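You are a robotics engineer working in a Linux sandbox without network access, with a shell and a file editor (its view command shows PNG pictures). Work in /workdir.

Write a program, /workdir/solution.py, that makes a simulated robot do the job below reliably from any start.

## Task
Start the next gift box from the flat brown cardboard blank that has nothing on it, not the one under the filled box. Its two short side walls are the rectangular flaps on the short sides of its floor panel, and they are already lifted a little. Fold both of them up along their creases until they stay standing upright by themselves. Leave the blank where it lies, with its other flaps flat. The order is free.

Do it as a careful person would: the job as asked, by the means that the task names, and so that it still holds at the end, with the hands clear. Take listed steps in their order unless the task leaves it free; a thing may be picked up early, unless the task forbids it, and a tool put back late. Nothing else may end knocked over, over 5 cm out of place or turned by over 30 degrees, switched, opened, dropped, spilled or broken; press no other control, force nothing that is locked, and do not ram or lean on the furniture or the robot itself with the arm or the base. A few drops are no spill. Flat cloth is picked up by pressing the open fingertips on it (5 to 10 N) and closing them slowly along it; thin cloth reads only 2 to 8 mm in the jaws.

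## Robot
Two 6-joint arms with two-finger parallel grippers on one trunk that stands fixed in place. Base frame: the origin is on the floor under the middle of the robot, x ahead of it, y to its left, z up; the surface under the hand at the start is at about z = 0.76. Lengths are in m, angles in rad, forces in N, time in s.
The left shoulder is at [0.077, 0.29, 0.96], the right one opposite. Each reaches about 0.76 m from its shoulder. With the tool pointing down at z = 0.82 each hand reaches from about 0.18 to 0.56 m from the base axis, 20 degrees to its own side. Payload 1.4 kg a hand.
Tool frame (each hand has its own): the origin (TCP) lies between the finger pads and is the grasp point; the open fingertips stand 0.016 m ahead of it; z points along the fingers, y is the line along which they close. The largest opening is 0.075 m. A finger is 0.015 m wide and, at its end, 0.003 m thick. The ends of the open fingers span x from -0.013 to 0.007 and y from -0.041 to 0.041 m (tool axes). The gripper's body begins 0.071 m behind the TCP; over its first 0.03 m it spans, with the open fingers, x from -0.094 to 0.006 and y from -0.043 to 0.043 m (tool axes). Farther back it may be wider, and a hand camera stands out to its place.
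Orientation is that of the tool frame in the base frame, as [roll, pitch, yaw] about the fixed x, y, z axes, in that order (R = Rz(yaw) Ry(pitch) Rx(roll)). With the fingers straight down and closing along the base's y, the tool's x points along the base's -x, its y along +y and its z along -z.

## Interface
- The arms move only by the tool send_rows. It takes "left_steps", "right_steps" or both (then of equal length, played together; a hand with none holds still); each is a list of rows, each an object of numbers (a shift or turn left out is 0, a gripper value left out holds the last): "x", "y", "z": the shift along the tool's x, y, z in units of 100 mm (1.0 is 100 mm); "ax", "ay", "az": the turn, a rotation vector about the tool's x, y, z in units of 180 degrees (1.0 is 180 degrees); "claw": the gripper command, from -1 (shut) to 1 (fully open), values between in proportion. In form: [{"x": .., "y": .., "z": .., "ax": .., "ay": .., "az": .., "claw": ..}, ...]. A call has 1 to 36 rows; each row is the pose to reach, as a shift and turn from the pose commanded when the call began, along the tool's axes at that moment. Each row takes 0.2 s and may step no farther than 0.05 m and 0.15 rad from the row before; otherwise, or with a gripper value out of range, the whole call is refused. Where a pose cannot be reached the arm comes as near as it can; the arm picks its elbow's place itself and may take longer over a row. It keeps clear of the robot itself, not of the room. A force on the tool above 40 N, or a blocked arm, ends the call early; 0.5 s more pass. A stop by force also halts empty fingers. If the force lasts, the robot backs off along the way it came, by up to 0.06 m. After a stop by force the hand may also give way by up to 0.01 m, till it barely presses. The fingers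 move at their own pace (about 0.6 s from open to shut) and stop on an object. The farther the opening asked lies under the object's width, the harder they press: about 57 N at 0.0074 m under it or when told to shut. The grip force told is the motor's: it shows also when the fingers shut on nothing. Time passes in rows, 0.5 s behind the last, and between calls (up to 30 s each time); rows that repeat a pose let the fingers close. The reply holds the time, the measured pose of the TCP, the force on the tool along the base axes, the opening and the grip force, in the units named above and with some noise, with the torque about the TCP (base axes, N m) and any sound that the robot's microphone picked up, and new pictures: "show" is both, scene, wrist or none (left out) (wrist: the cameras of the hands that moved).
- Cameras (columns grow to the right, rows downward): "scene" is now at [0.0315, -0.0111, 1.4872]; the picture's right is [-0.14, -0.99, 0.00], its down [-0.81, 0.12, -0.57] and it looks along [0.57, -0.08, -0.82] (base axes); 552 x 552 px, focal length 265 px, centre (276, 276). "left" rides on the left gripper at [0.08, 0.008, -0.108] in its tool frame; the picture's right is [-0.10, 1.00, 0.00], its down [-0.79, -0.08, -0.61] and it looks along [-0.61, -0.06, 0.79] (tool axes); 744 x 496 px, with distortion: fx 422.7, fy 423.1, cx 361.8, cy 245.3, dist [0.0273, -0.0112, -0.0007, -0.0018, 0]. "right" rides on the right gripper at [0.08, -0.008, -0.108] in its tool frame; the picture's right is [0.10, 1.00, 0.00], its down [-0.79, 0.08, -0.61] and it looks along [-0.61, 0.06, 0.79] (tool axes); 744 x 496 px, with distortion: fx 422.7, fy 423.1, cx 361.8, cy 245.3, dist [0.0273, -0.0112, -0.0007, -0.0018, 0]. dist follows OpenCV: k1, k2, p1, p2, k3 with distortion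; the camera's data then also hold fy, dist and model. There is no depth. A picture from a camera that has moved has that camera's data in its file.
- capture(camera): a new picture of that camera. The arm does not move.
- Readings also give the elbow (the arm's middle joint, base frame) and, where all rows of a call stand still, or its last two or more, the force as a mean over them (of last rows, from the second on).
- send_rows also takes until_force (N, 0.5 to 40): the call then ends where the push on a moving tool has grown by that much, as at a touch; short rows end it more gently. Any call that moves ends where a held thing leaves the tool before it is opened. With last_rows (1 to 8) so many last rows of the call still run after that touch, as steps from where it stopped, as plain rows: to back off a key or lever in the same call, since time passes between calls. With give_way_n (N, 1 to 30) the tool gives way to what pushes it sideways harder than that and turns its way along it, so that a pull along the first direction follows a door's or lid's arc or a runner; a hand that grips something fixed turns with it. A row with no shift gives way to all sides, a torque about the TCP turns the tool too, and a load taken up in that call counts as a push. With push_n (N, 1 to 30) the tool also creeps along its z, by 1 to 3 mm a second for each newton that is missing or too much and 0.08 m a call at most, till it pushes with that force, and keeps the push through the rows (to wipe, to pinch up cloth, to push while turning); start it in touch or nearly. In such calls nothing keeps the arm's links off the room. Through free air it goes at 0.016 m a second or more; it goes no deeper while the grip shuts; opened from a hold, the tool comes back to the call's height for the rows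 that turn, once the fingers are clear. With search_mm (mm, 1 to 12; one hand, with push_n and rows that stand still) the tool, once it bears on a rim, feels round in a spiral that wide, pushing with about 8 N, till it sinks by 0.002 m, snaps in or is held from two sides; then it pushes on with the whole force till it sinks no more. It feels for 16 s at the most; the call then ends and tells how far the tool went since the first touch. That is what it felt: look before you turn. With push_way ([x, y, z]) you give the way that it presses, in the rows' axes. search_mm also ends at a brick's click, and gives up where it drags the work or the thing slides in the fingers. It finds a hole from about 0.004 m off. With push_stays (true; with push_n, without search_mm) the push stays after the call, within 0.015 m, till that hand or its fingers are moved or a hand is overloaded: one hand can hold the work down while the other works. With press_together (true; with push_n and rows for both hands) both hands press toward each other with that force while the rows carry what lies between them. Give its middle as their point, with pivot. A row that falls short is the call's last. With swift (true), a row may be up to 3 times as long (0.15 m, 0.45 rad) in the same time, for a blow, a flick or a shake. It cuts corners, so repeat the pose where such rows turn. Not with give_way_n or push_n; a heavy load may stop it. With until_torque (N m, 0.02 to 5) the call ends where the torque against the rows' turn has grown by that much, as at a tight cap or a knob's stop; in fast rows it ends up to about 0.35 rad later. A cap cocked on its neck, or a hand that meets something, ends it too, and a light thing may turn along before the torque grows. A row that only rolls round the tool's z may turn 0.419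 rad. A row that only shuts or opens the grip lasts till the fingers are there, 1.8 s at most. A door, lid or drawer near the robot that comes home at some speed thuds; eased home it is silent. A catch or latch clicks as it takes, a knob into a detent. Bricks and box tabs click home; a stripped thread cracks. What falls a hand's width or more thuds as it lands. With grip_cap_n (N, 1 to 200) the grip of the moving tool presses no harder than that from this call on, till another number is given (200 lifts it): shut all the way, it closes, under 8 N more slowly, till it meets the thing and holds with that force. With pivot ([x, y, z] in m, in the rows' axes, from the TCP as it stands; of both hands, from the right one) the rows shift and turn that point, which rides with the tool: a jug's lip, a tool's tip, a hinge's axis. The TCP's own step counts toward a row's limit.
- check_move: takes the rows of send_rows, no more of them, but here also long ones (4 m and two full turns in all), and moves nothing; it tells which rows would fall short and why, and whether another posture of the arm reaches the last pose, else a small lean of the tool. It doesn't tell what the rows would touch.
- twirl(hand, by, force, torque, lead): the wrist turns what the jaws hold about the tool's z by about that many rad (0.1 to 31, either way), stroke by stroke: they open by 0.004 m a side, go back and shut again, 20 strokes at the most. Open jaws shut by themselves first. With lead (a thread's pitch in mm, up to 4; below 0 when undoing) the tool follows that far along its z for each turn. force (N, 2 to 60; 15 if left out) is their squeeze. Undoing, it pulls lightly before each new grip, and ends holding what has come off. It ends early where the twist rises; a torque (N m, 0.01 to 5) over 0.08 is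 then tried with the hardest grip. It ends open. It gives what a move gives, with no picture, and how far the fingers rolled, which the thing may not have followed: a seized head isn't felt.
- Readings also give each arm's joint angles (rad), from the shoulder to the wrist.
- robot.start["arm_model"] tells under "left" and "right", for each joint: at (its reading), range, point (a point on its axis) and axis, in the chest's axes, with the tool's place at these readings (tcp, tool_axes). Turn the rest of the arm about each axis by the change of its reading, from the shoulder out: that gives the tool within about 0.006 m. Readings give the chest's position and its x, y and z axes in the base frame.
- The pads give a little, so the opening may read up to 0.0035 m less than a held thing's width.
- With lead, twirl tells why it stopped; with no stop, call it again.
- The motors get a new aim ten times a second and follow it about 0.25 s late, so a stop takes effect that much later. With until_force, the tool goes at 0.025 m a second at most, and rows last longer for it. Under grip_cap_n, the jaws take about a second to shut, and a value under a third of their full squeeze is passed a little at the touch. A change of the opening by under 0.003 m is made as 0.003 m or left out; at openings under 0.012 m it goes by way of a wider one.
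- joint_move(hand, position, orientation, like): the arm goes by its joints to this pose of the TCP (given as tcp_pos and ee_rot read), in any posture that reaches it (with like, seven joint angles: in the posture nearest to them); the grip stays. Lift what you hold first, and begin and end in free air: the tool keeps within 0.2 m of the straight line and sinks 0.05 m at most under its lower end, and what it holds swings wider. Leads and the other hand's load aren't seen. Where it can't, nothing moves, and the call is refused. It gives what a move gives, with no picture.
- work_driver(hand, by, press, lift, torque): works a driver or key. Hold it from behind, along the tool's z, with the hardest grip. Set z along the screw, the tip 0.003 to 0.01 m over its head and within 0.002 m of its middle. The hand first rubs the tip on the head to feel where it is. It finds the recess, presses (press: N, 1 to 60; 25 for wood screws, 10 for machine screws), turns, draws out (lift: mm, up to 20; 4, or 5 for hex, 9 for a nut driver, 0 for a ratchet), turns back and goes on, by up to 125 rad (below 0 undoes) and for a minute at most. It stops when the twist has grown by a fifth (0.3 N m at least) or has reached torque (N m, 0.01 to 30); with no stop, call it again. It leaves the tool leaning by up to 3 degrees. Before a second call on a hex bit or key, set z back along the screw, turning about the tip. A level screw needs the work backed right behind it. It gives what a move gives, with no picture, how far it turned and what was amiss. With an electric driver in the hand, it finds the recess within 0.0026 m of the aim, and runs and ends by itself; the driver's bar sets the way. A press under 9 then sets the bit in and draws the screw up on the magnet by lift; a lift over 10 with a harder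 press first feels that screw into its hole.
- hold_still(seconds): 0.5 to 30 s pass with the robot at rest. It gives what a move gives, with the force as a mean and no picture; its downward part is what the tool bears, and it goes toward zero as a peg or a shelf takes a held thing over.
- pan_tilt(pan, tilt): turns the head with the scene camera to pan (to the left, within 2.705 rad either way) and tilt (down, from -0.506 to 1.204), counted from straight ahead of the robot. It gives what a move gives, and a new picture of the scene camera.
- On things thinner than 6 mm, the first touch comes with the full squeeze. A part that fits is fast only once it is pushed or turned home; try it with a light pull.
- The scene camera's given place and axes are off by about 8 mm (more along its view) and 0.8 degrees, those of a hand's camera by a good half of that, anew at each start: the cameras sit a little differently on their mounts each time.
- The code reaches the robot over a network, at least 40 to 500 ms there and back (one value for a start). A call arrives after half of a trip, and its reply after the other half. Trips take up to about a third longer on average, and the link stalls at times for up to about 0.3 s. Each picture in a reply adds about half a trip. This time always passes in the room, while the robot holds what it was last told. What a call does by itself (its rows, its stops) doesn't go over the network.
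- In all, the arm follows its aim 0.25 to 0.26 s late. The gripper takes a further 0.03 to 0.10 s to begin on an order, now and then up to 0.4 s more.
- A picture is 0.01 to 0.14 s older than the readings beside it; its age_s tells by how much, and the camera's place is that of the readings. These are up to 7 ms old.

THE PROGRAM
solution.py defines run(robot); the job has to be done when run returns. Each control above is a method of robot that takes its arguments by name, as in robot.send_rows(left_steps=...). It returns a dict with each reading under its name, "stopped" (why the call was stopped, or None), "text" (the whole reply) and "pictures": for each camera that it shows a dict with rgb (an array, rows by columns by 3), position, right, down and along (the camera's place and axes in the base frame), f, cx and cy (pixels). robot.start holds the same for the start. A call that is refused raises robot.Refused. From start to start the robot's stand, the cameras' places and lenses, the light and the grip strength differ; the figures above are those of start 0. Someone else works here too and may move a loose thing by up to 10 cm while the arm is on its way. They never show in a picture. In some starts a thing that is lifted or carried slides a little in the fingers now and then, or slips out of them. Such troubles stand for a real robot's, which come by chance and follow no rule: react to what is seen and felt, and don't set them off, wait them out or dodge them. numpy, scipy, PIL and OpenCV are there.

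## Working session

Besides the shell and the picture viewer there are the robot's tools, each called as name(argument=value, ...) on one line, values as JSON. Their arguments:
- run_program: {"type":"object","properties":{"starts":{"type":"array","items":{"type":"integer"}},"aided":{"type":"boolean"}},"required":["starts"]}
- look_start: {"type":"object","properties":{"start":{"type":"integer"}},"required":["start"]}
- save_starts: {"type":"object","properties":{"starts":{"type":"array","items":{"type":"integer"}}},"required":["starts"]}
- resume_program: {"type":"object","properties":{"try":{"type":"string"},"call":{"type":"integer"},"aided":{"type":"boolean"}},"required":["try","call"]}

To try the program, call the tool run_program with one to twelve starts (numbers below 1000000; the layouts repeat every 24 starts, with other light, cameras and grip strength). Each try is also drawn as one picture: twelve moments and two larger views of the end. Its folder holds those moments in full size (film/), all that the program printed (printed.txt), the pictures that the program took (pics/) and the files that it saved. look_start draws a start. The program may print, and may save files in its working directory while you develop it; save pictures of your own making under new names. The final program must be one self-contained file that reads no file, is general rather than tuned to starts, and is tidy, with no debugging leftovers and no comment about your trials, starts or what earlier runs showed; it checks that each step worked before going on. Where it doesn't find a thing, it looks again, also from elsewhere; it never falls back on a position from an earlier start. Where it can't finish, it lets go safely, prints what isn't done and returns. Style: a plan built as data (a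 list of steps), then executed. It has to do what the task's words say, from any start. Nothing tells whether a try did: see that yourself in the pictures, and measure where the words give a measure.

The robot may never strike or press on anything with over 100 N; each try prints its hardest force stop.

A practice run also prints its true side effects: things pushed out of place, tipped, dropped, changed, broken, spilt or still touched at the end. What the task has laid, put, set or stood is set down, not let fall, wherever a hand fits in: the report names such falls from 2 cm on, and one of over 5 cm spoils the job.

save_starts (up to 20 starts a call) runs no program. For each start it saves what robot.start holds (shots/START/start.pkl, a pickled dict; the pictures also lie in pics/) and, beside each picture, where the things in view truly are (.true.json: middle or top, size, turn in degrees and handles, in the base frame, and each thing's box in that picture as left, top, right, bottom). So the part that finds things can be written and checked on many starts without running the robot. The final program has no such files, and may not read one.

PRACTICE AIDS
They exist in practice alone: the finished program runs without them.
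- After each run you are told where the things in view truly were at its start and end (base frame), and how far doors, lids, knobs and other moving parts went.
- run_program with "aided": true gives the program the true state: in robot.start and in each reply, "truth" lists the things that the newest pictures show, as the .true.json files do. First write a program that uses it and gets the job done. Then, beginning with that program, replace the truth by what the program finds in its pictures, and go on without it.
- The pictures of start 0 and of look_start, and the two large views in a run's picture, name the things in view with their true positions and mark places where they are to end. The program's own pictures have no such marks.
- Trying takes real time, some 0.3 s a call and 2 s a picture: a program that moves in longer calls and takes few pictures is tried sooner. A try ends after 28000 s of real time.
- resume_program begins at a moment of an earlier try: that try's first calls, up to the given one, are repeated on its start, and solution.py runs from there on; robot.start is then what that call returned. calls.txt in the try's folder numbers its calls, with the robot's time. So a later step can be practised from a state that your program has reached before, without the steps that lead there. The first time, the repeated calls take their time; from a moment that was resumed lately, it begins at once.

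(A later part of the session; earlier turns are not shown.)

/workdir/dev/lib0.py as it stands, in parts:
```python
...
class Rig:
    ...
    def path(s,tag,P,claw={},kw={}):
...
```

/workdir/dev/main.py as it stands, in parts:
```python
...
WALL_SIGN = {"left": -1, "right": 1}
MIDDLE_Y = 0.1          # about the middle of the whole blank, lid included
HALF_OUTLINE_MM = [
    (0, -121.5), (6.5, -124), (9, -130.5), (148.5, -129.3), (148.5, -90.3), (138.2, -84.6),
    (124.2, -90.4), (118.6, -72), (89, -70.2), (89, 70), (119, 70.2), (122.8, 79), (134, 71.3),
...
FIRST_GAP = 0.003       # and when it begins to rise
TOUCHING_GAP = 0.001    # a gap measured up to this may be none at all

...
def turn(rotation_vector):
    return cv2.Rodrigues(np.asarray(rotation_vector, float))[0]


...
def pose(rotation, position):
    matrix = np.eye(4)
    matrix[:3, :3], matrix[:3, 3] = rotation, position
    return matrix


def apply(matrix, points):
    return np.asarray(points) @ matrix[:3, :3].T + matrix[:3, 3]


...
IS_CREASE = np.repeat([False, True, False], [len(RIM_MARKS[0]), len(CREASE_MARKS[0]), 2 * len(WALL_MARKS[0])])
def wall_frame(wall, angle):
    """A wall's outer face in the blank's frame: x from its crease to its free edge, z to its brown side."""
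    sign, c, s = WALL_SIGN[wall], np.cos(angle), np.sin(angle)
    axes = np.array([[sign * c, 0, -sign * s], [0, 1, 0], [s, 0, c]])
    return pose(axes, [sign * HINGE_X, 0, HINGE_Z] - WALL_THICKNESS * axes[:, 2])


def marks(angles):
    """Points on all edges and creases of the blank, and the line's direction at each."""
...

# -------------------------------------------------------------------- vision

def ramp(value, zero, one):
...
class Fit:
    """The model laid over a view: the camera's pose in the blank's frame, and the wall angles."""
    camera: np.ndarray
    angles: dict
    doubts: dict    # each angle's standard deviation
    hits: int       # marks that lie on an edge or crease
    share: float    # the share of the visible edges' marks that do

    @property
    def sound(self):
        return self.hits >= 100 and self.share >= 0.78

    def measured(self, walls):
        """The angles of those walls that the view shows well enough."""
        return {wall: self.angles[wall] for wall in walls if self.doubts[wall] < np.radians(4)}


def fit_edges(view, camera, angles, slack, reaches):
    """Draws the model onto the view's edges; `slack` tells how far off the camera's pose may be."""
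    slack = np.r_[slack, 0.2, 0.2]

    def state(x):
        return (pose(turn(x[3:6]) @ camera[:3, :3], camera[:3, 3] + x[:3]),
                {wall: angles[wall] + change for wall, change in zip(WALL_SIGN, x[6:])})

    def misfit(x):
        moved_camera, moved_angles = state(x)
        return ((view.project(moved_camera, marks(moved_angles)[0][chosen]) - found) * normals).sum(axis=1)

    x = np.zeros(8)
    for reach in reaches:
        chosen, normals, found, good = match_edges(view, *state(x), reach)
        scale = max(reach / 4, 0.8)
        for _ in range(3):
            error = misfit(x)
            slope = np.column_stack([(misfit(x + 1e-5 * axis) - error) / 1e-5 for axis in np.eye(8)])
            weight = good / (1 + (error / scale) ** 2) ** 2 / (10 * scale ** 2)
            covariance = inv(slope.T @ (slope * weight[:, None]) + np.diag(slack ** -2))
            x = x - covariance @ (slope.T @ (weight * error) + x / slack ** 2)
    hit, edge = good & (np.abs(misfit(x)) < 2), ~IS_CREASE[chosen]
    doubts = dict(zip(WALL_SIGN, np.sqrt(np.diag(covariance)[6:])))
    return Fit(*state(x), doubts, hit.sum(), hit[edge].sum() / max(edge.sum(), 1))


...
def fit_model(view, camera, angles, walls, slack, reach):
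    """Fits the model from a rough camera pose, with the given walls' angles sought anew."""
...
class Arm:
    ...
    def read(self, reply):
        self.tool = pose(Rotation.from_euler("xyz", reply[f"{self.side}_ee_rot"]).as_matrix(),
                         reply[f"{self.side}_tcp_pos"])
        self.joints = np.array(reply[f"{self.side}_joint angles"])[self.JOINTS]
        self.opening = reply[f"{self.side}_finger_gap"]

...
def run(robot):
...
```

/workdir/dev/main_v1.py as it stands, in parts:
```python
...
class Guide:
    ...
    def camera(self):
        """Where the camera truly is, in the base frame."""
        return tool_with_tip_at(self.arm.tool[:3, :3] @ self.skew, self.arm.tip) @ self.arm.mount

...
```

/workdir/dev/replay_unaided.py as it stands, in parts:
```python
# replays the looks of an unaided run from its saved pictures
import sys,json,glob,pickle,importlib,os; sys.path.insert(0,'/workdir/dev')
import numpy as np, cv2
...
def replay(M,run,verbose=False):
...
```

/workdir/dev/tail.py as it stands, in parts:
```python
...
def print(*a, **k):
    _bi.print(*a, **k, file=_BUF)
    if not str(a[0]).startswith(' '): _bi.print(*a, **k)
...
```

```bash
cd /workdir; python - <<'EOF'
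s=open('dev/main.py').read()
old='''# -------------------------------------------------------------------- vision
'''
new='''def seen_edge_on(points, eye, frame):
    """Which points lie in the wall's plane while the eye does too."""
    in_plane = np.abs(apply(inv(frame), np.vstack([eye, points]))[:, 2]) < EDGE_ON
    return in_plane[0] & in_plane[1:]


# -------------------------------------------------------------------- vision
'''
assert old in s; s=s.replace(old,new)
old='''    hit, edge = good & (np.abs(misfit(x)) < 2), ~IS_CREASE[chosen]
    doubts = dict(zip(WALL_SIGN, np.sqrt(np.diag(covariance)[6:])))
    return Fit(*state(x), doubts, hit.sum(), hit[edge].sum() / max(edge.sum(), 1))
'''
new='''    hit, clear = good & (np.abs(misfit(x)) < 2), ~IS_CREASE[chosen]
    fitted_camera, fitted_angles = state(x)
    for wall, angle in fitted_angles.items():
        clear &= ~seen_edge_on(marks(fitted_angles)[0][chosen], fitted_camera[:3, 3], wall_frame(wall, angle))
    doubts = dict(zip(WALL_SIGN, np.sqrt(np.diag(covariance)[6:])))
    return Fit(fitted_camera, fitted_angles, doubts, hit.sum(), hit[clear].sum() / max(clear.sum(), 1))
'''
assert old in s; s=s.replace(old,new)
s=s.replace("    share: float    # the share of the visible edges' marks that do","    share: float    # the share of the clearly visible edges' marks that do")
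s=s.replace('''MIDDLE_Y = 0.1          # about the middle of the whole blank, lid included
''','''MIDDLE_Y = 0.1          # about the middle of the whole blank, lid included
EDGE_ON = 0.005         # seen from this near to its plane, a wall's edges run together
''')
open('dev/candB.py','w').write(s)
EOF
cat > /tmp/pert3.py <<'EOF'
import sys,glob,pickle,os; sys.path.insert(0,'/workdir/dev')
import numpy as np, cv2, importlib, replay_unaided as RU
from multiprocessing import Pool
cv2.setNumThreads(1)
import main_v9 as B
mods=[importlib.import_module(n) for n in sys.argv[1:]]
def one(run):
    out=[]
    for name,ok,f,args,swing in RU.replay(B,run):
        view,cam,angles,walls,slack,reach=args; w=walls[0]
        eye=B.apply(np.linalg.inv(B.wall_frame(w,f.angles[w])),f.camera[:3,3])[2]
        if abs(eye)>0.008: continue
        res=[]
        for M in mods:
            r=[]
            for seed in range(8):
                g=np.random.default_rng(seed)
                c=M.pose(M.turn(g.normal(0,.003,3))@cam[:3,:3],cam[:3,3]+g.normal(0,.001,3))
                k=M.fit_model(view,c,{q:v+g.normal(0,.01) for q,v in angles.items()},walls,slack,reach)
                r.append((k.sound,k.share,np.degrees(k.angles[w]-f.angles[w]),bool(k.measured([w])),np.linalg.norm(k.camera[:3,3]-f.camera[:3,3])))
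            res.append(r)
        out.append((run[14:]+' '+name[:5],eye,np.array(res,float)))
    return out
with Pool() as p: R=sum(p.map(one,sorted(glob.glob('runs/024*')+glob.glob('runs/025*')),1),[])
A=np.array([r[2] for r in R])
for i,n in enumerate(sys.argv[1:]):
    a=A[:,i].reshape(-1,5)
    print(n,'n',len(a),'bad',int((a[:,0]==0).sum()),'share pct',np.round(np.percentile(a[:,1],[0,1,5,50]),3),'measured',int(a[:,3].sum()),'ang sd',a[:,2].std().round(2),'max',abs(a[:,2]).max().round(1),'d mm',np.round(np.percentile(a[:,4]*1e3,[50,95,100]),1))
    print('  low:',[(r[0],round(r[1]*1e3,1),round(r[2][i,:,1].min(),2).item()) for r in R if r[2][i,:,1].min()<0.8])
EOF
time python /tmp/pert3.py main_v9 candB
```

```text
main_v9 n 808 bad 13 share pct [0.7 0.8 0.8 0.9] measured 688 ang sd 0.46 max 3.2 d mm [0.1 1.7 3.9]
  low: [('100 072_l', np.float64(0.0), 0.72), ('104 071_l', np.float64(-3.2), 0.77), ('106 024_r', np.float64(-1.7), 0.79), ('110 025_r', np.float64(0.1), 0.79), ('130567 069_l', np.float64(-2.2), 0.76), ('15033 026_r', np.float64(3.5), 0.77), ('27754 024_r', np.float64(-1.7), 0.79), ('377216 025_r', np.float64(-0.1), 0.79), ('4877 024_r', np.float64(7.2), 0.78), ('4877 026_r', np.float64(2.3), 0.78), ('88442 024_r', np.float64(0.5), 0.75)]
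candB n 808 bad 1 share pct [0.8 0.8 0.9 1. ] measured 693 ang sd 0.45 max 3.0 d mm [0.1 1.5 3.7]
  low: [('4877 024_r', np.float64(7.2), 0.78)]
real	3m14.319s
user	6m14.045s
sys	0m1.057s
```

```bash
cd /workdir; cp dev/candB.py dev/main.py; cp dev/main.py dev/main_v10.py; cp dev/main.py solution.py; diff dev/main_v9.py solution.py; awk 'length>115' solution.py; python -c "import solution"
```

```text
42a43
> EDGE_ON = 0.005         # seen from this near to its plane, a wall's edges run together
176a178,183
> def seen_edge_on(points, eye, frame):
>     """Which points lie in the wall's plane while the eye does too."""
>     in_plane = np.abs(apply(inv(frame), np.vstack([eye, points]))[:, 2]) < EDGE_ON
>     return in_plane[0] & in_plane[1:]
> 
> 
329c336
<     share: float    # the share of the visible edges' marks that do
---
>     share: float    # the share of the clearly visible edges' marks that do
362c369,372
<     hit, edge = good & (np.abs(misfit(x)) < 2), ~IS_CREASE[chosen]
---
>     hit, clear = good & (np.abs(misfit(x)) < 2), ~IS_CREASE[chosen]
>     fitted_camera, fitted_angles = state(x)
>     for wall, angle in fitted_angles.items():
>         clear &= ~seen_edge_on(marks(fitted_angles)[0][chosen], fitted_camera[:3, 3], wall_frame(wall, angle))
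364c374
<     return Fit(*state(x), doubts, hit.sum(), hit[edge].sum() / max(edge.sum(), 1))
---
>     return Fit(fitted_camera, fitted_angles, doubts, hit.sum(), hit[clear].sum() / max(clear.sum(), 1))
```

run_program(starts=[200,201,202,203,204,205,206,207,210,212,214,216], aided=false)

```text
start 200: the program ran to its end; ended at 113 s after 72 calls; force stops 0; side effects: none; picture: runs/026_start200/film.png
truly, at the start (base frame, m): lower blank left wall middle [0.385, 0.096, 0.776], turned to 30.0 degrees (shut 90.0, open 0.0); lower blank right wall middle [0.548, -0.067, 0.776], turned to 30.0 degrees (shut 90.0, open 0.0); lower blank left back tab middle [0.452, 0.17, 0.761], turned to 0.0 degrees (shut 90.0, open 0.0); lower blank left lid wing middle [0.524, 0.226, 0.761], turned to 0.0 degrees (shut 90.0, open 0.0); lower blank front wall middle [0.396, -0.056, 0.761], turned to 0.0 degrees (shut 90.0, open 0.0); lower blank right front tab middle [0.477, -0.141, 0.761], turned to -0.0 degrees (shut 90.0, open 0.0); lower blank back wall middle [0.537, 0.085, 0.761], turned to 0.0 degrees (shut 90.0, open 0.0); lower blank left front tab middle [0.311, 0.025, 0.761], turned to 0.0 degrees (shut 90.0, open 0.0); flat box blank middle [0.467, 0.014, 0.761], turned -45.0 degrees; gift with a red bow middle [0.356, 0.436, 0.859], turned -44.0 degrees; lower blank lid middle [0.607, 0.154, 0.761], turned to -0.0 degrees (shut 90.0, open 0.0); maroon gift middle [0.355, 0.438, 0.792], turned -45.0 degrees; lower blank tuck flap middle [0.663, 0.211, 0.761], turned to -0.0 degrees (shut 90.0, open 0.0); lower blank right back tab middle [0.623, -0.001, 0.761], turned to 0.0 degrees (shut 90.0, open 0.0); lower blank right lid wing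 middle [0.679, 0.071, 0.761], turned to 0.0 degrees (shut 90.0, open 0.0); rubber stamp middle [0.774, 0.308, 0.797], turned -53.0 degrees
truly, at the end (base frame, m): lower blank left wall middle [0.405, 0.077, 0.791], turned to 90.5 degrees (shut 90.0, open 0.0); lower blank right wall middle [0.532, -0.05, 0.791], turned to 89.5 degrees (shut 90.0, open 0.0); gift with a red bow middle [0.356, 0.436, 0.859], turned -44.0 degrees; maroon gift middle [0.355, 0.438, 0.792], turned -45.0 degrees; lower blank left back tab middle [0.454, 0.17, 0.761], turned to 0.0 degrees (shut 90.0, open 0.0); lower blank left lid wing middle [0.525, 0.226, 0.761], turned to 0.0 degrees (shut 90.0, open 0.0); lower blank right front tab middle [0.479, -0.142, 0.761], turned to 0.0 degrees (shut 90.0, open 0.0); gift with a pink bow middle [0.494, 0.571, 0.859], turned -46.0 degrees; lower blank front wall middle [0.398, -0.057, 0.761], turned to 0.0 degrees (shut 90.0, open 0.0); lower blank left front tab middle [0.313, 0.024, 0.761], turned to 0.0 degrees (shut 90.0, open 0.0); lower blank back wall middle [0.539, 0.084, 0.761], turned to 0.0 degrees (shut 90.0, open 0.0); flat box blank middle [0.468, 0.013, 0.761], turned -45.0 degrees; lower blank lid middle [0.608, 0.154, 0.761], turned to -0.0 degrees (shut 90.0, open 0.0)
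truly, parts that move: lower blank left wall turns from 90 (shut) to 0 (open) degrees: 30 at the start, 29.9 to 90.5 on the way, 90.5 at the end; lower blank right wall turns from 90 (shut) to 0 (open) degrees: 30 at the start, 30 to 89.6 on the way, 89.5 at the end; lower blank left back tab turns from 90 (shut) to 0 (open) degrees: 0 at the start, 0 to 0 on the way, 0 at the end; lower blank left lid wing turns from 90 (shut) to 0 (open) degrees: 0 at the start, 0 to 0 on the way, 0 at the end; lower blank front wall turns from 90 (shut) to 0 (open) degrees: 0 at the start, 0 to 0 on the way, 0 at the end; lower blank right front tab turns from 90 (shut) to 0 (open) degrees: -0 at the start, -0 to -0 on the way, 0 at the end; lower blank back wall turns from 90 (shut) to 0 (open) degrees: 0 at the start, 0 to 0 on the way, 0 at the end; lower blank left front tab turns from 90 (shut) to 0 (open) degrees: 0 at the start, 0 to 0 on the way, 0 at the end
Both side walls stand upright.

start 201: the program ran to its end; ended at 109 s after 71 calls; force stops 0; side effects: none; picture: runs/026_start201/film.png
truly, at the start (base frame, m): lower blank left wall middle [0.35, 0.131, 0.776], turned to 30.0 degrees (shut 90.0, open 0.0); lower blank right wall middle [0.513, -0.032, 0.776], turned to 30.0 degrees (shut 90.0, open 0.0); lower blank front wall middle [0.361, -0.021, 0.761], turned to 0.0 degrees (shut 90.0, open 0.0); lower blank right front tab middle [0.442, -0.106, 0.761], turned to -0.0 degrees (shut 90.0, open 0.0); lower blank left front tab middle [0.276, 0.06, 0.761], turned to 0.0 degrees (shut 90.0, open 0.0); flat box blank middle [0.431, 0.049, 0.761], turned -45.0 degrees; lower blank left back tab middle [0.417, 0.206, 0.761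], turned to 0.0 degrees (shut 90.0, open 0.0); lower blank back wall middle [0.502, 0.12, 0.761], turned to 0.0 degrees (shut 90.0, open 0.0); lower blank left lid wing middle [0.488, 0.262, 0.761], turned to 0.0 degrees (shut 90.0, open 0.0); lower blank right back tab middle [0.588, 0.035, 0.761], turned to 0.0 degrees (shut 90.0, open 0.0); gift with a red bow middle [0.32, 0.472, 0.859], turned -44.0 degrees; lower blank lid middle [0.571, 0.19, 0.761], turned to -0.0 degrees (shut 90.0, open 0.0); maroon gift middle [0.32, 0.474, 0.792], turned -45.0 degrees; lower blank tuck flap middle [0.628, 0.246, 0.761], turned to -0.0 degrees (shut 90.0, open 0.0); lower blank right lid wing middle [0.643, 0.107, 0.761], turned to 0.0 degrees (shut 90.0, open 0.0)
truly, at the end (base frame, m): lower blank left wall middle [0.369, 0.113, 0.791], turned to 89.1 degrees (shut 90.0, open 0.0); lower blank right wall middle [0.496, -0.015, 0.791], turned to 89.0 degrees (shut 90.0, open 0.0); gift with a red bow middle [0.32, 0.472, 0.859], turned -44.0 degrees; maroon gift middle [0.32, 0.474, 0.792], turned -45.0 degrees; lower blank left back tab middle [0.418, 0.205, 0.761], turned to 0.0 degrees (shut 90.0, open 0.0); lower blank left lid wing middle [0.491, 0.261, 0.761], turned to 0.0 degrees (shut 90.0, open 0.0); lower blank right front tab middle [0.442, -0.106, 0.761], turned to 0.0 degrees (shut 90.0, open 0.0); lower blank left front tab middle [0.277, 0.06, 0.761], turned to 0.0 degrees (shut 90.0, open 0.0); lower blank back wall middle [0.503, 0.119, 0.761], turned to 0.0 degrees (shut 90.0, open 0.0); gift with a pink bow middle [0.458, 0.607, 0.859], turned -46.0 degrees; flat box blank middle [0.432, 0.049, 0.761], turned -45.0 degrees; lower blank front wall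 middle [0.362, -0.021, 0.761], turned to 0.0 degrees (shut 90.0, open 0.0); lower blank lid middle [0.573, 0.188, 0.761], turned to -0.0 degrees (shut 90.0, open 0.0); lower blank tuck flap middle [0.63, 0.244, 0.761], turned to 0.0 degrees (shut 90.0, open 0.0)
truly, parts that move: lower blank left wall turns from 90 (shut) to 0 (open) degrees: 30 at the start, 29.9 to 89.1 on the way, 89.1 at the end; lower blank right wall turns from 90 (shut) to 0 (open) degrees: 30 at the start, 30 to 89 on the way, 89 at the end; lower blank front wall turns from 90 (shut) to 0 (open) degrees: 0 at the start, 0 to 0 on the way, 0 at the end; lower blank right front tab turns from 90 (shut) to 0 (open) degrees: -0 at the start, -0 to -0 on the way, 0 at the end; lower blank left front tab turns from 90 (shut) to 0 (open) degrees: 0 at the start, 0 to 0 on the way, 0 at the end; lower blank left back tab turns from 90 (shut) to 0 (open) degrees: 0 at the start, 0 to 0 on the way, 0 at the end; lower blank back wall turns from 90 (shut) to 0 (open) degrees: 0 at the start, 0 to 0 on the way, 0 at the end; lower blank left lid wing turns from 90 (shut) to 0 (open) degrees: 0 at the start, 0 to 0 on the way, 0 at the end
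Both side walls stand upright.

start 202: the program ran to its end; ended at 126 s after 75 calls; force stops 0; side effects: none; picture: runs/026_start202/film.png
truly, at the start (base frame, m): lower blank left wall middle [0.385, 0.096, 0.776], turned to 30.0 degrees (shut 90.0, open 0.0); lower blank right wall middle [0.548, -0.067, 0.776], turned to 30.0 degrees (shut 90.0, open 0.0); lower blank left back tab middle [0.452, 0.17, 0.761], turned to 0.0 degrees (shut 90.0, open 0.0); lower blank left front tab middle [0.311, 0.025, 0.761], turned to 0.0 degrees (shut 90.0, open 0.0); lower blank front wall middle [0.396, -0.056, 0.761], turned to 0.0 degrees (shut 90.0, open 0.0); gift with a red bow middle [0.356, 0.436, 0.859], turned -44.0 degrees; lower blank left lid wing middle [0.524, 0.226, 0.761], turned to 0.0 degrees (shut 90.0, open 0.0); flat box blank middle [0.467, 0.014, 0.761], turned -45.0 degrees; lower blank back wall middle [0.537, 0.085, 0.761], turned to 0.0 degrees (shut 90.0, open 0.0); maroon gift middle [0.355, 0.438, 0.792], turned -45.0 degrees; lower blank right front tab middle [0.477, -0.141, 0.761], turned to -0.0 degrees (shut 90.0, open 0.0); lower blank lid middle [0.607, 0.154, 0.761], turned to -0.0 degrees (shut 90.0, open 0.0); lower blank tuck flap middle [0.663, 0.211, 0.761], turned to -0.0 degrees (shut 90.0, open 0.0); lower blank right back tab middle [0.623, -0.001, 0.761], turned to 0.0 degrees (shut 90.0, open 0.0); lower blank right lid wing middle [0.679, 0.071, 0.761], turned to 0.0 degrees (shut 90.0, open 0.0); gift with a pink bow middle [0.494, 0.571, 0.859], turned -46.0 degrees
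truly, at the end (base frame, m): lower blank left wall middle [0.403, 0.079, 0.791], turned to 90.0 degrees (shut 90.0, open 0.0); lower blank right wall middle [0.529, -0.049, 0.791], turned to 89.0 degrees (shut 90.0, open 0.0); gift with a red bow middle [0.356, 0.436, 0.859], turned -44.0 degrees; maroon gift middle [0.355, 0.438, 0.792], turned -45.0 degrees; lower blank left back tab middle [0.452, 0.172, 0.761], turned to 0.0 degrees (shut 90.0, open 0.0); lower blank left lid wing middle [0.524, 0.227, 0.761], turned to 0.0 degrees (shut 90.0, open 0.0); lower blank right front tab middle [0.475, -0.14, 0.761], turned to 0.0 degrees (shut 90.0, open 0.0); gift with a pink bow middle [0.494, 0.571, 0.859], turned -46.0 degrees; lower blank front wall middle [0.394, -0.054, 0.761], turned to 0.0 degrees (shut 90.0, open 0.0); lower blank left front tab middle [0.31, 0.027, 0.761], turned to 0.0 degrees (shut 90.0, open 0.0); lower blank back wall middle [0.536, 0.085, 0.761], turned to 0.0 degrees (shut 90.0, open 0.0); flat box blank middle [0.465, 0.015, 0.761], turned -45.0 degrees; lower blank lid middle [0.607, 0.154, 0.761], turned to -0.0 degrees (shut 90.0, open 0.0)
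truly, parts that move: lower blank left wall turns from 90 (shut) to 0 (open) degrees: 30 at the start, 29.8 to 90 on the way, 90 at the end; lower blank right wall turns from 90 (shut) to 0 (open) degrees: 30 at the start, 30 to 89 on the way, 89 at the end; lower blank left back tab turns from 90 (shut) to 0 (open) degrees: 0 at the start, 0 to 0 on the way, 0 at the end; lower blank left front tab turns from 90 (shut) to 0 (open) degrees: 0 at the start, 0 to 0 on the way, 0 at the end; lower blank front wall turns from 90 (shut) to 0 (open) degrees: 0 at the start, 0 to 0 on the way, 0 at the end; lower blank left lid wing turns from 90 (shut) to 0 (open) degrees: 0 at the start, 0 to 0 on the way, 0 at the end; lower blank back wall turns from 90 (shut) to 0 (open) degrees: 0 at the start, 0 to 0 on the way, 0 at the end; lower blank right front tab turns from 90 (shut) to 0 (open) degrees: -0 at the start, -0 to -0 on the way, 0 at the end
Both side walls stand upright.

start 203: the program ran to its end; ended at 136 s after 74 calls; force stops 0; side effects: none; picture: runs/026_start203/film.png
truly, at the start (base frame, m): lower blank left wall middle [0.35, 0.131, 0.776], turned to 30.0 degrees (shut 90.0, open 0.0); lower blank right wall middle [0.513, -0.032, 0.776], turned to 30.0 degrees (shut 90.0, open 0.0); lower blank left back tab middle [0.417, 0.206, 0.761], turned to 0.0 degrees (shut 90.0, open 0.0); lower blank left lid wing middle [0.488, 0.262, 0.761], turned to 0.0 degrees (shut 90.0, open 0.0); lower blank front wall middle [0.361, -0.021, 0.761], turned to 0.0 degrees (shut 90.0, open 0.0); lower blank right front tab middle [0.442, -0.106, 0.761], turned to -0.0 degrees (shut 90.0, open 0.0); lower blank back wall middle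 [0.502, 0.12, 0.761], turned to 0.0 degrees (shut 90.0, open 0.0); lower blank left front tab middle [0.276, 0.06, 0.761], turned to 0.0 degrees (shut 90.0, open 0.0); flat box blank middle [0.431, 0.049, 0.761], turned -45.0 degrees; gift with a red bow middle [0.32, 0.472, 0.859], turned -44.0 degrees; lower blank lid middle [0.571, 0.19, 0.761], turned to -0.0 degrees (shut 90.0, open 0.0); maroon gift middle [0.32, 0.474, 0.792], turned -45.0 degrees; lower blank tuck flap middle [0.628, 0.246, 0.761], turned to -0.0 degrees (shut 90.0, open 0.0); lower blank right back tab middle [0.588, 0.035, 0.761], turned to 0.0 degrees (shut 90.0, open 0.0); lower blank right lid wing middle [0.643, 0.107, 0.761], turned to 0.0 degrees (shut 90.0, open 0.0); gift with a pink bow middle [0.458, 0.607, 0.859], turned -46.0 degrees
truly, at the end (base frame, m): lower blank left wall middle [0.369, 0.113, 0.791], turned to 88.9 degrees (shut 90.0, open 0.0); lower blank right wall middle [0.496, -0.014, 0.791], turned to 89.2 degrees (shut 90.0, open 0.0); gift with a red bow middle [0.32, 0.472, 0.859], turned -44.0 degrees; maroon gift middle [0.32, 0.474, 0.792], turned -45.0 degrees; lower blank left back tab middle [0.418, 0.205, 0.761], turned to 0.0 degrees (shut 90.0, open 0.0); lower blank left lid wing middle [0.489, 0.261, 0.761], turned to 0.0 degrees (shut 90.0, open 0.0); lower blank right front tab middle [0.443, -0.106, 0.761], turned to 0.0 degrees (shut 90.0, open 0.0); lower blank left front tab middle [0.277, 0.059, 0.761], turned to 0.0 degrees (shut 90.0, open 0.0); lower blank back wall middle [0.503, 0.12, 0.761], turned to 0.0 degrees (shut 90.0, open 0.0); gift with a pink bow middle [0.458, 0.607, 0.859], turned -46.0 degrees; lower blank front wall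 middle [0.362, -0.021, 0.761], turned to 0.0 degrees (shut 90.0, open 0.0); flat box blank middle [0.433, 0.049, 0.761], turned -45.0 degrees; lower blank lid middle [0.572, 0.189, 0.761], turned to -0.0 degrees (shut 90.0, open 0.0); lower blank tuck flap middle [0.629, 0.246, 0.761], turned to 0.0 degrees (shut 90.0, open 0.0)
truly, parts that move: lower blank left wall turns from 90 (shut) to 0 (open) degrees: 30 at the start, 29.8 to 88.9 on the way, 88.9 at the end; lower blank right wall turns from 90 (shut) to 0 (open) degrees: 30 at the start, 30 to 89.2 on the way, 89.2 at the end; lower blank left back tab turns from 90 (shut) to 0 (open) degrees: 0 at the start, 0 to 0.1 on the way, 0 at the end; lower blank left lid wing turns from 90 (shut) to 0 (open) degrees: 0 at the start, 0 to 0 on the way, 0 at the end; lower blank front wall turns from 90 (shut) to 0 (open) degrees: 0 at the start, 0 to 0 on the way, 0 at the end; lower blank right front tab turns from 90 (shut) to 0 (open) degrees: -0 at the start, -0 to -0 on the way, 0 at the end; lower blank back wall turns from 90 (shut) to 0 (open) degrees: 0 at the start, 0 to 0 on the way, 0 at the end; lower blank left front tab turns from 90 (shut) to 0 (open) degrees: 0 at the start, 0 to 0 on the way, 0 at the end
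Both side walls stand upright.

start 204: the program ran to its end; ended at 118 s after 71 calls; force stops 0; side effects: none; picture: runs/026_start204/film.png
truly, at the start (base frame, m): lower blank left wall middle [0.385, 0.096, 0.776], turned to 30.0 degrees (shut 90.0, open 0.0); lower blank right wall middle [0.548, -0.067, 0.776], turned to 30.0 degrees (shut 90.0, open 0.0); gift with a red bow middle [0.356, 0.436, 0.859], turned -44.0 degrees; lower blank front wall middle [0.396, -0.056, 0.761], turned to 0.0 degrees (shut 90.0, open 0.0); lower blank right front tab middle [0.477, -0.141, 0.761], turned to -0.0 degrees (shut 90.0, open 0.0); maroon gift middle [0.355, 0.438, 0.792], turned -45.0 degrees; lower blank left front tab middle [0.311, 0.025, 0.761], turned to 0.0 degrees (shut 90.0, open 0.0); piece of tape middle [0.344, 0.658, 0.836], turned -53.0 degrees; flat box blank middle [0.467, 0.014, 0.761], turned -45.0 degrees; gift with a pink bow middle [0.494, 0.571, 0.859], turned -46.0 degrees; tape dispenser middle [0.388, 0.692, 0.805], turned -53.0 degrees; gift with a pink knot middle [0.491, 0.572, 0.792], turned -45.0 degrees; tape roll middle [0.418, 0.715, 0.838], turned to -0.0 degrees (shut 0.0, open 360.0); lower blank back wall middle [0.537, 0.085, 0.761], turned to 0.0 degrees (shut 90.0, open 0.0); lower blank right back tab middle [0.623, -0.001, 0.761], turned to 0.0 degrees (shut 90.0, open 0.0); upper blank right wall middle [0.24, 0.75, 0.761], turned to 0.0 degrees (shut 90.0, open 0.0)
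truly, at the end (base frame, m): lower blank left wall middle [0.404, 0.078, 0.791], turned to 89.2 degrees (shut 90.0, open 0.0); lower blank right wall middle [0.532, -0.049, 0.791], turned to 89.3 degrees (shut 90.0, open 0.0); gift with a red bow middle [0.356, 0.436, 0.859], turned -44.0 degrees; maroon gift middle [0.355, 0.438, 0.792], turned -45.0 degrees; lower blank left back tab middle [0.453, 0.171, 0.761], turned to 0.0 degrees (shut 90.0, open 0.0); lower blank left lid wing middle [0.525, 0.226, 0.761], turned to 0.0 degrees (shut 90.0, open 0.0); lower blank right front tab middle [0.478, -0.141, 0.761], turned to 0.0 degrees (shut 90.0, open 0.0); gift with a pink bow middle [0.494, 0.571, 0.859], turned -46.0 degrees; lower blank front wall middle [0.398, -0.056, 0.761], turned to 0.0 degrees (shut 90.0, open 0.0); lower blank left front tab middle [0.313, 0.025, 0.761], turned to 0.0 degrees (shut 90.0, open 0.0); lower blank back wall middle [0.538, 0.085, 0.761], turned to 0.0 degrees (shut 90.0, open 0.0); flat box blank middle [0.468, 0.014, 0.761], turned -45.0 degrees; lower blank lid middle [0.608, 0.154, 0.761], turned to -0.0 degrees (shut 90.0, open 0.0)
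truly, parts that move: lower blank left wall turns from 90 (shut) to 0 (open) degrees: 30 at the start, 29.9 to 89.2 on the way, 89.2 at the end; lower blank right wall turns from 90 (shut) to 0 (open) degrees: 30 at the start, 30 to 89.3 on the way, 89.3 at the end; lower blank front wall turns from 90 (shut) to 0 (open) degrees: 0 at the start, 0 to 0 on the way, 0 at the end; lower blank right front tab turns from 90 (shut) to 0 (open) degrees: -0 at the start, -0 to -0 on the way, 0 at the end; lower blank left front tab turns from 90 (shut) to 0 (open) degrees: 0 at the start, 0 to 0 on the way, 0 at the end; tape roll turns from 0 (shut) to 360 (open) degrees: -0 at the start, -0 to -0 on the way, -0 at the end; lower blank back wall turns from 90 (shut) to 0 (open) degrees: 0 at the start, 0 to 0 on the way, 0 at the end; lower blank right back tab turns from 90 (shut) to 0 (open) degrees: 0 at the start, 0 to 0 on the way, 0 at the end
Both side walls stand upright.

start 205: the program ran to its end; ended at 110 s after 76 calls; force stops 0; side effects: none; picture: runs/026_start205/film.png
truly, at the start (base frame, m): lower blank left wall middle [0.35, 0.131, 0.776], turned to 30.0 degrees (shut 90.0, open 0.0); lower blank right wall middle [0.513, -0.032, 0.776], turned to 30.0 degrees (shut 90.0, open 0.0); lower blank front wall middle [0.361, -0.021, 0.761], turned to 0.0 degrees (shut 90.0, open 0.0); lower blank right front tab middle [0.442, -0.106, 0.761], turned to -0.0 degrees (shut 90.0, open 0.0); lower blank left back tab middle [0.417, 0.206, 0.761], turned to 0.0 degrees (shut 90.0, open 0.0); lower blank left front tab middle [0.276, 0.06, 0.761], turned to 0.0 degrees (shut 90.0, open 0.0); flat box blank middle [0.431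, 0.049, 0.761], turned -45.0 degrees; lower blank back wall middle [0.502, 0.12, 0.761], turned to 0.0 degrees (shut 90.0, open 0.0); lower blank left lid wing middle [0.488, 0.262, 0.761], turned to 0.0 degrees (shut 90.0, open 0.0); lower blank lid middle [0.571, 0.19, 0.761], turned to -0.0 degrees (shut 90.0, open 0.0); gift with a red bow middle [0.32, 0.472, 0.859], turned -44.0 degrees; lower blank right back tab middle [0.588, 0.035, 0.761], turned to 0.0 degrees (shut 90.0, open 0.0); maroon gift middle [0.32, 0.474, 0.792], turned -45.0 degrees; lower blank tuck flap middle [0.628, 0.246, 0.761], turned to -0.0 degrees (shut 90.0, open 0.0); lower blank right lid wing middle [0.643, 0.107, 0.761], turned to 0.0 degrees (shut 90.0, open 0.0)
truly, at the end (base frame, m): lower blank left wall middle [0.371, 0.112, 0.791], turned to 91.4 degrees (shut 90.0, open 0.0); lower blank right wall middle [0.498, -0.015, 0.791], turned to 88.8 degrees (shut 90.0, open 0.0); gift with a red bow middle [0.32, 0.472, 0.859], turned -44.0 degrees; maroon gift middle [0.32, 0.474, 0.792], turned -45.0 degrees; lower blank left back tab middle [0.419, 0.205, 0.761], turned to 0.0 degrees (shut 90.0, open 0.0); lower blank left lid wing middle [0.491, 0.261, 0.761], turned to 0.0 degrees (shut 90.0, open 0.0); lower blank right front tab middle [0.444, -0.106, 0.761], turned to 0.0 degrees (shut 90.0, open 0.0); lower blank left front tab middle [0.278, 0.059, 0.761], turned to 0.0 degrees (shut 90.0, open 0.0); lower blank back wall middle [0.504, 0.12, 0.761], turned to 0.0 degrees (shut 90.0, open 0.0); gift with a pink bow middle [0.458, 0.607, 0.859], turned -46.0 degrees; lower blank front wall middle [0.363, -0.021, 0.761], turned to 0.0 degrees (shut 90.0, open 0.0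); flat box blank middle [0.434, 0.049, 0.761], turned -45.0 degrees; lower blank lid middle [0.574, 0.189, 0.761], turned to -0.0 degrees (shut 90.0, open 0.0); gift with a pink knot middle [0.456, 0.607, 0.792], turned -45.0 degrees; lower blank tuck flap middle [0.63, 0.246, 0.761], turned to 0.0 degrees (shut 90.0, open 0.0)
truly, parts that move: lower blank left wall turns from 90 (shut) to 0 (open) degrees: 30 at the start, 29.9 to 91.4 on the way, 91.4 at the end; lower blank right wall turns from 90 (shut) to 0 (open) degrees: 30 at the start, 30 to 88.8 on the way, 88.8 at the end; lower blank front wall turns from 90 (shut) to 0 (open) degrees: 0 at the start, 0 to 0.1 on the way, 0 at the end; lower blank right front tab turns from 90 (shut) to 0 (open) degrees: -0 at the start, -0 to -0 on the way, 0 at the end; lower blank left back tab turns from 90 (shut) to 0 (open) degrees: 0 at the start, 0 to 0 on the way, 0 at the end; lower blank left front tab turns from 90 (shut) to 0 (open) degrees: 0 at the start, 0 to 0 on the way, 0 at the end; lower blank back wall turns from 90 (shut) to 0 (open) degrees: 0 at the start, 0 to 0 on the way, 0 at the end; lower blank left lid wing turns from 90 (shut) to 0 (open) degrees: 0 at the start, 0 to 0 on the way, 0 at the end
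Both side walls stand upright.

start 206: the program ran to its end; ended at 115 s after 76 calls; force stops 0; side effects: none; picture: runs/026_start206/film.png
truly, at the start (base frame, m): lower blank left wall middle [0.385, 0.096, 0.776], turned to 30.0 degrees (shut 90.0, open 0.0); lower blank right wall middle [0.548, -0.067, 0.776], turned to 30.0 degrees (shut 90.0, open 0.0); lower blank left back tab middle [0.452, 0.171, 0.761], turned to 0.0 degrees (shut 90.0, open 0.0); lower blank left front tab middle [0.311, 0.025, 0.761], turned to 0.0 degrees (shut 90.0, open 0.0); flat box blank middle [0.467, 0.014, 0.761], turned -45.0 degrees; lower blank back wall middle [0.537, 0.085, 0.761], turned to 0.0 degrees (shut 90.0, open 0.0); lower blank left lid wing middle [0.524, 0.226, 0.761], turned to 0.0 degrees (shut 90.0, open 0.0); lower blank front wall middle [0.396, -0.056, 0.761], turned to 0.0 degrees (shut 90.0, open 0.0); lower blank right front tab middle [0.477, -0.141, 0.761], turned to -0.0 degrees (shut 90.0, open 0.0); lower blank lid middle [0.607, 0.154, 0.761], turned to -0.0 degrees (shut 90.0, open 0.0); gift with a red bow middle [0.355, 0.436, 0.859], turned -44.0 degrees; maroon gift middle [0.355, 0.439, 0.792], turned -45.0 degrees; lower blank right back tab middle [0.623, 0.0, 0.761], turned to 0.0 degrees (shut 90.0, open 0.0); lower blank tuck flap middle [0.663, 0.211, 0.761], turned to -0.0 degrees (shut 90.0, open 0.0); lower blank right lid wing middle [0.679, 0.072, 0.761], turned to 0.0 degrees (shut 90.0, open 0.0)
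truly, at the end (base frame, m): lower blank left wall middle [0.403, 0.08, 0.791], turned to 89.0 degrees (shut 90.0, open 0.0); lower blank right wall middle [0.53, -0.049, 0.791], turned to 89.9 degrees (shut 90.0, open 0.0); gift with a red bow middle [0.355, 0.436, 0.859], turned -44.0 degrees; maroon gift middle [0.355, 0.439, 0.792], turned -45.0 degrees; lower blank left back tab middle [0.453, 0.172, 0.761], turned to 0.0 degrees (shut 90.0, open 0.0); lower blank right front tab middle [0.476, -0.14, 0.761], turned to 0.0 degrees (shut 90.0, open 0.0); lower blank left lid wing middle [0.525, 0.227, 0.761], turned to 0.0 degrees (shut 90.0, open 0.0); gift with a pink bow middle [0.493, 0.572, 0.859], turned -46.0 degrees; lower blank front wall middle [0.396, -0.055, 0.761], turned to 0.0 degrees (shut 90.0, open 0.0); lower blank left front tab middle [0.311, 0.027, 0.761], turned to 0.0 degrees (shut 90.0, open 0.0); lower blank back wall middle [0.537, 0.085, 0.761], turned to 0.0 degrees (shut 90.0, open 0.0); flat box blank middle [0.467, 0.015, 0.761], turned -45.0 degrees; lower blank lid middle [0.608, 0.154, 0.761], turned to -0.0 degrees (shut 90.0, open 0.0)
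truly, parts that move: lower blank left wall turns from 90 (shut) to 0 (open) degrees: 30 at the start, 29.8 to 89 on the way, 89 at the end; lower blank right wall turns from 90 (shut) to 0 (open) degrees: 30 at the start, 30 to 89.9 on the way, 89.9 at the end; lower blank left back tab turns from 90 (shut) to 0 (open) degrees: 0 at the start, 0 to 0 on the way, 0 at the end; lower blank left front tab turns from 90 (shut) to 0 (open) degrees: 0 at the start, 0 to 0 on the way, 0 at the end; lower blank back wall turns from 90 (shut) to 0 (open) degrees: 0 at the start, 0 to 0 on the way, 0 at the end; lower blank left lid wing turns from 90 (shut) to 0 (open) degrees: 0 at the start, 0 to 0 on the way, 0 at the end; lower blank front wall turns from 90 (shut) to 0 (open) degrees: 0 at the start, 0 to 0 on the way, 0 at the end; lower blank right front tab turns from 90 (shut) to 0 (open) degrees: -0 at the start, -0 to -0 on the way, 0 at the end
Both side walls stand upright.

start 207: the program ran to its end; ended at 131 s after 75 calls; force stops 0; side effects: none; picture: runs/026_start207/film.png
truly, at the start (base frame, m): lower blank left wall middle [0.385, 0.096, 0.776], turned to 30.0 degrees (shut 90.0, open 0.0); lower blank right wall middle [0.548, -0.067, 0.776], turned to 30.0 degrees (shut 90.0, open 0.0); lower blank front wall middle [0.396, -0.056, 0.761], turned to 0.0 degrees (shut 90.0, open 0.0); lower blank left front tab middle [0.311, 0.025, 0.761], turned to 0.0 degrees (shut 90.0, open 0.0); lower blank right front tab middle [0.477, -0.141, 0.761], turned to -0.0 degrees (shut 90.0, open 0.0); flat box blank middle [0.467, 0.014, 0.761], turned -45.0 degrees; lower blank left back tab middle [0.452, 0.17, 0.761],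 turned to 0.0 degrees (shut 90.0, open 0.0); gift with a red bow middle [0.356, 0.436, 0.859], turned -44.0 degrees; lower blank left lid wing middle [0.524, 0.226, 0.761], turned to 0.0 degrees (shut 90.0, open 0.0); lower blank back wall middle [0.537, 0.085, 0.761], turned to 0.0 degrees (shut 90.0, open 0.0); maroon gift middle [0.355, 0.438, 0.792], turned -45.0 degrees; lower blank right back tab middle [0.623, -0.001, 0.761], turned to 0.0 degrees (shut 90.0, open 0.0); lower blank lid middle [0.607, 0.154, 0.761], turned to -0.0 degrees (shut 90.0, open 0.0); lower blank tuck flap middle [0.663, 0.211, 0.761], turned to -0.0 degrees (shut 90.0, open 0.0)
truly, at the end (base frame, m): lower blank left wall middle [0.404, 0.076, 0.791], turned to 91.2 degrees (shut 90.0, open 0.0); lower blank right wall middle [0.531, -0.049, 0.791], turned to 91.7 degrees (shut 90.0, open 0.0); gift with a red bow middle [0.356, 0.436, 0.859], turned -44.0 degrees; maroon gift middle [0.355, 0.438, 0.792], turned -45.0 degrees; lower blank left back tab middle [0.452, 0.17, 0.761], turned to 0.0 degrees (shut 90.0, open 0.0); lower blank left lid wing middle [0.524, 0.226, 0.761], turned to 0.0 degrees (shut 90.0, open 0.0); lower blank right front tab middle [0.479, -0.142, 0.761], turned to 0.0 degrees (shut 90.0, open 0.0); gift with a pink bow middle [0.494, 0.571, 0.859], turned -46.0 degrees; lower blank front wall middle [0.398, -0.057, 0.761], turned to 0.0 degrees (shut 90.0, open 0.0); lower blank left front tab middle [0.312, 0.023, 0.761], turned to 0.0 degrees (shut 90.0, open 0.0); lower blank back wall middle [0.538, 0.084, 0.761], turned to 0.0 degrees (shut 90.0, open 0.0); flat box blank middle [0.468, 0.013, 0.761], turned -45.0 degrees; lower blank lid middle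 [0.607, 0.154, 0.761], turned to -0.0 degrees (shut 90.0, open 0.0)
truly, parts that move: lower blank left wall turns from 90 (shut) to 0 (open) degrees: 30 at the start, 29.8 to 91.2 on the way, 91.2 at the end; lower blank right wall turns from 90 (shut) to 0 (open) degrees: 30 at the start, 30 to 91.7 on the way, 91.7 at the end; lower blank front wall turns from 90 (shut) to 0 (open) degrees: 0 at the start, 0 to 0 on the way, 0 at the end; lower blank left front tab turns from 90 (shut) to 0 (open) degrees: 0 at the start, 0 to 0 on the way, 0 at the end; lower blank right front tab turns from 90 (shut) to 0 (open) degrees: -0 at the start, -0 to -0 on the way, 0 at the end; lower blank left back tab turns from 90 (shut) to 0 (open) degrees: 0 at the start, 0 to 0 on the way, 0 at the end; lower blank left lid wing turns from 90 (shut) to 0 (open) degrees: 0 at the start, 0 to 0 on the way, 0 at the end; lower blank back wall turns from 90 (shut) to 0 (open) degrees: 0 at the start, 0 to 0 on the way, 0 at the end
Both side walls stand upright.

start 210: the program ran to its end; ended at 112 s after 76 calls; force stops 0; side effects: none; picture: runs/026_start210/film.png
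truly, at the start (base frame, m): lower blank left wall middle [0.385, 0.096, 0.776], turned to 30.0 degrees (shut 90.0, open 0.0); lower blank right wall middle [0.548, -0.067, 0.776], turned to 30.0 degrees (shut 90.0, open 0.0); lower blank front wall middle [0.396, -0.056, 0.761], turned to 0.0 degrees (shut 90.0, open 0.0); lower blank right front tab middle [0.477, -0.141, 0.761], turned to -0.0 degrees (shut 90.0, open 0.0); lower blank left back tab middle [0.452, 0.17, 0.761], turned to 0.0 degrees (shut 90.0, open 0.0); lower blank left front tab middle [0.311, 0.025, 0.761], turned to 0.0 degrees (shut 90.0, open 0.0); flat box blank middle [0.467, 0.014, 0.761], turned -45.0 degrees; lower blank left lid wing middle [0.524, 0.226, 0.761], turned to 0.0 degrees (shut 90.0, open 0.0); gift with a red bow middle [0.356, 0.436, 0.859], turned -44.0 degrees; lower blank back wall middle [0.537, 0.085, 0.761], turned to 0.0 degrees (shut 90.0, open 0.0); maroon gift middle [0.355, 0.438, 0.792], turned -45.0 degrees; lower blank lid middle [0.607, 0.154, 0.761], turned to -0.0 degrees (shut 90.0, open 0.0); lower blank right back tab middle [0.623, -0.001, 0.761], turned to 0.0 degrees (shut 90.0, open 0.0); lower blank tuck flap middle [0.663, 0.211, 0.761], turned to -0.0 degrees (shut 90.0, open 0.0); lower blank right lid wing middle [0.679, 0.071, 0.761], turned to 0.0 degrees (shut 90.0, open 0.0); gift with a pink bow middle [0.494, 0.571, 0.859], turned -46.0 degrees
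truly, at the end (base frame, m): lower blank left wall middle [0.405, 0.078, 0.791], turned to 90.2 degrees (shut 90.0, open 0.0); lower blank right wall middle [0.531, -0.049, 0.791], turned to 90.2 degrees (shut 90.0, open 0.0); gift with a red bow middle [0.356, 0.436, 0.859], turned -44.0 degrees; maroon gift middle [0.355, 0.438, 0.792], turned -45.0 degrees; lower blank left back tab middle [0.454, 0.171, 0.761], turned to 0.0 degrees (shut 90.0, open 0.0); lower blank right front tab middle [0.478, -0.141, 0.761], turned to 0.0 degrees (shut 90.0, open 0.0); lower blank left lid wing middle [0.526, 0.226, 0.761], turned to 0.0 degrees (shut 90.0, open 0.0); lower blank front wall middle [0.397, -0.056, 0.761], turned to 0.0 degrees (shut 90.0, open 0.0); gift with a pink bow middle [0.494, 0.571, 0.859], turned -46.0 degrees; lower blank left front tab middle [0.313, 0.025, 0.761], turned to 0.0 degrees (shut 90.0, open 0.0); lower blank back wall middle [0.539, 0.085, 0.761], turned to 0.0 degrees (shut 90.0, open 0.0); flat box blank middle [0.468, 0.014, 0.761], turned -45.0 degrees; lower blank lid middle [0.608, 0.154, 0.761], turned to -0.0 degrees (shut 90.0, open 0.0)
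truly, parts that move: lower blank left wall turns from 90 (shut) to 0 (open) degrees: 30 at the start, 29.8 to 90.2 on the way, 90.2 at the end; lower blank right wall turns from 90 (shut) to 0 (open) degrees: 30 at the start, 30 to 90.2 on the way, 90.2 at the end; lower blank front wall turns from 90 (shut) to 0 (open) degrees: 0 at the start, 0 to 0 on the way, 0 at the end; lower blank right front tab turns from 90 (shut) to 0 (open) degrees: -0 at the start, -0 to -0 on the way, 0 at the end; lower blank left back tab turns from 90 (shut) to 0 (open) degrees: 0 at the start, 0 to 0 on the way, 0 at the end; lower blank left front tab turns from 90 (shut) to 0 (open) degrees: 0 at the start, 0 to 0 on the way, 0 at the end; lower blank left lid wing turns from 90 (shut) to 0 (open) degrees: 0 at the start, 0 to 0 on the way, 0 at the end; lower blank back wall turns from 90 (shut) to 0 (open) degrees: 0 at the start, 0 to 0 on the way, 0 at the end
Both side walls stand upright.

start 212: the program ran to its end; ended at 108 s after 69 calls; force stops 0; side effects: none; picture: runs/026_start212/film.png
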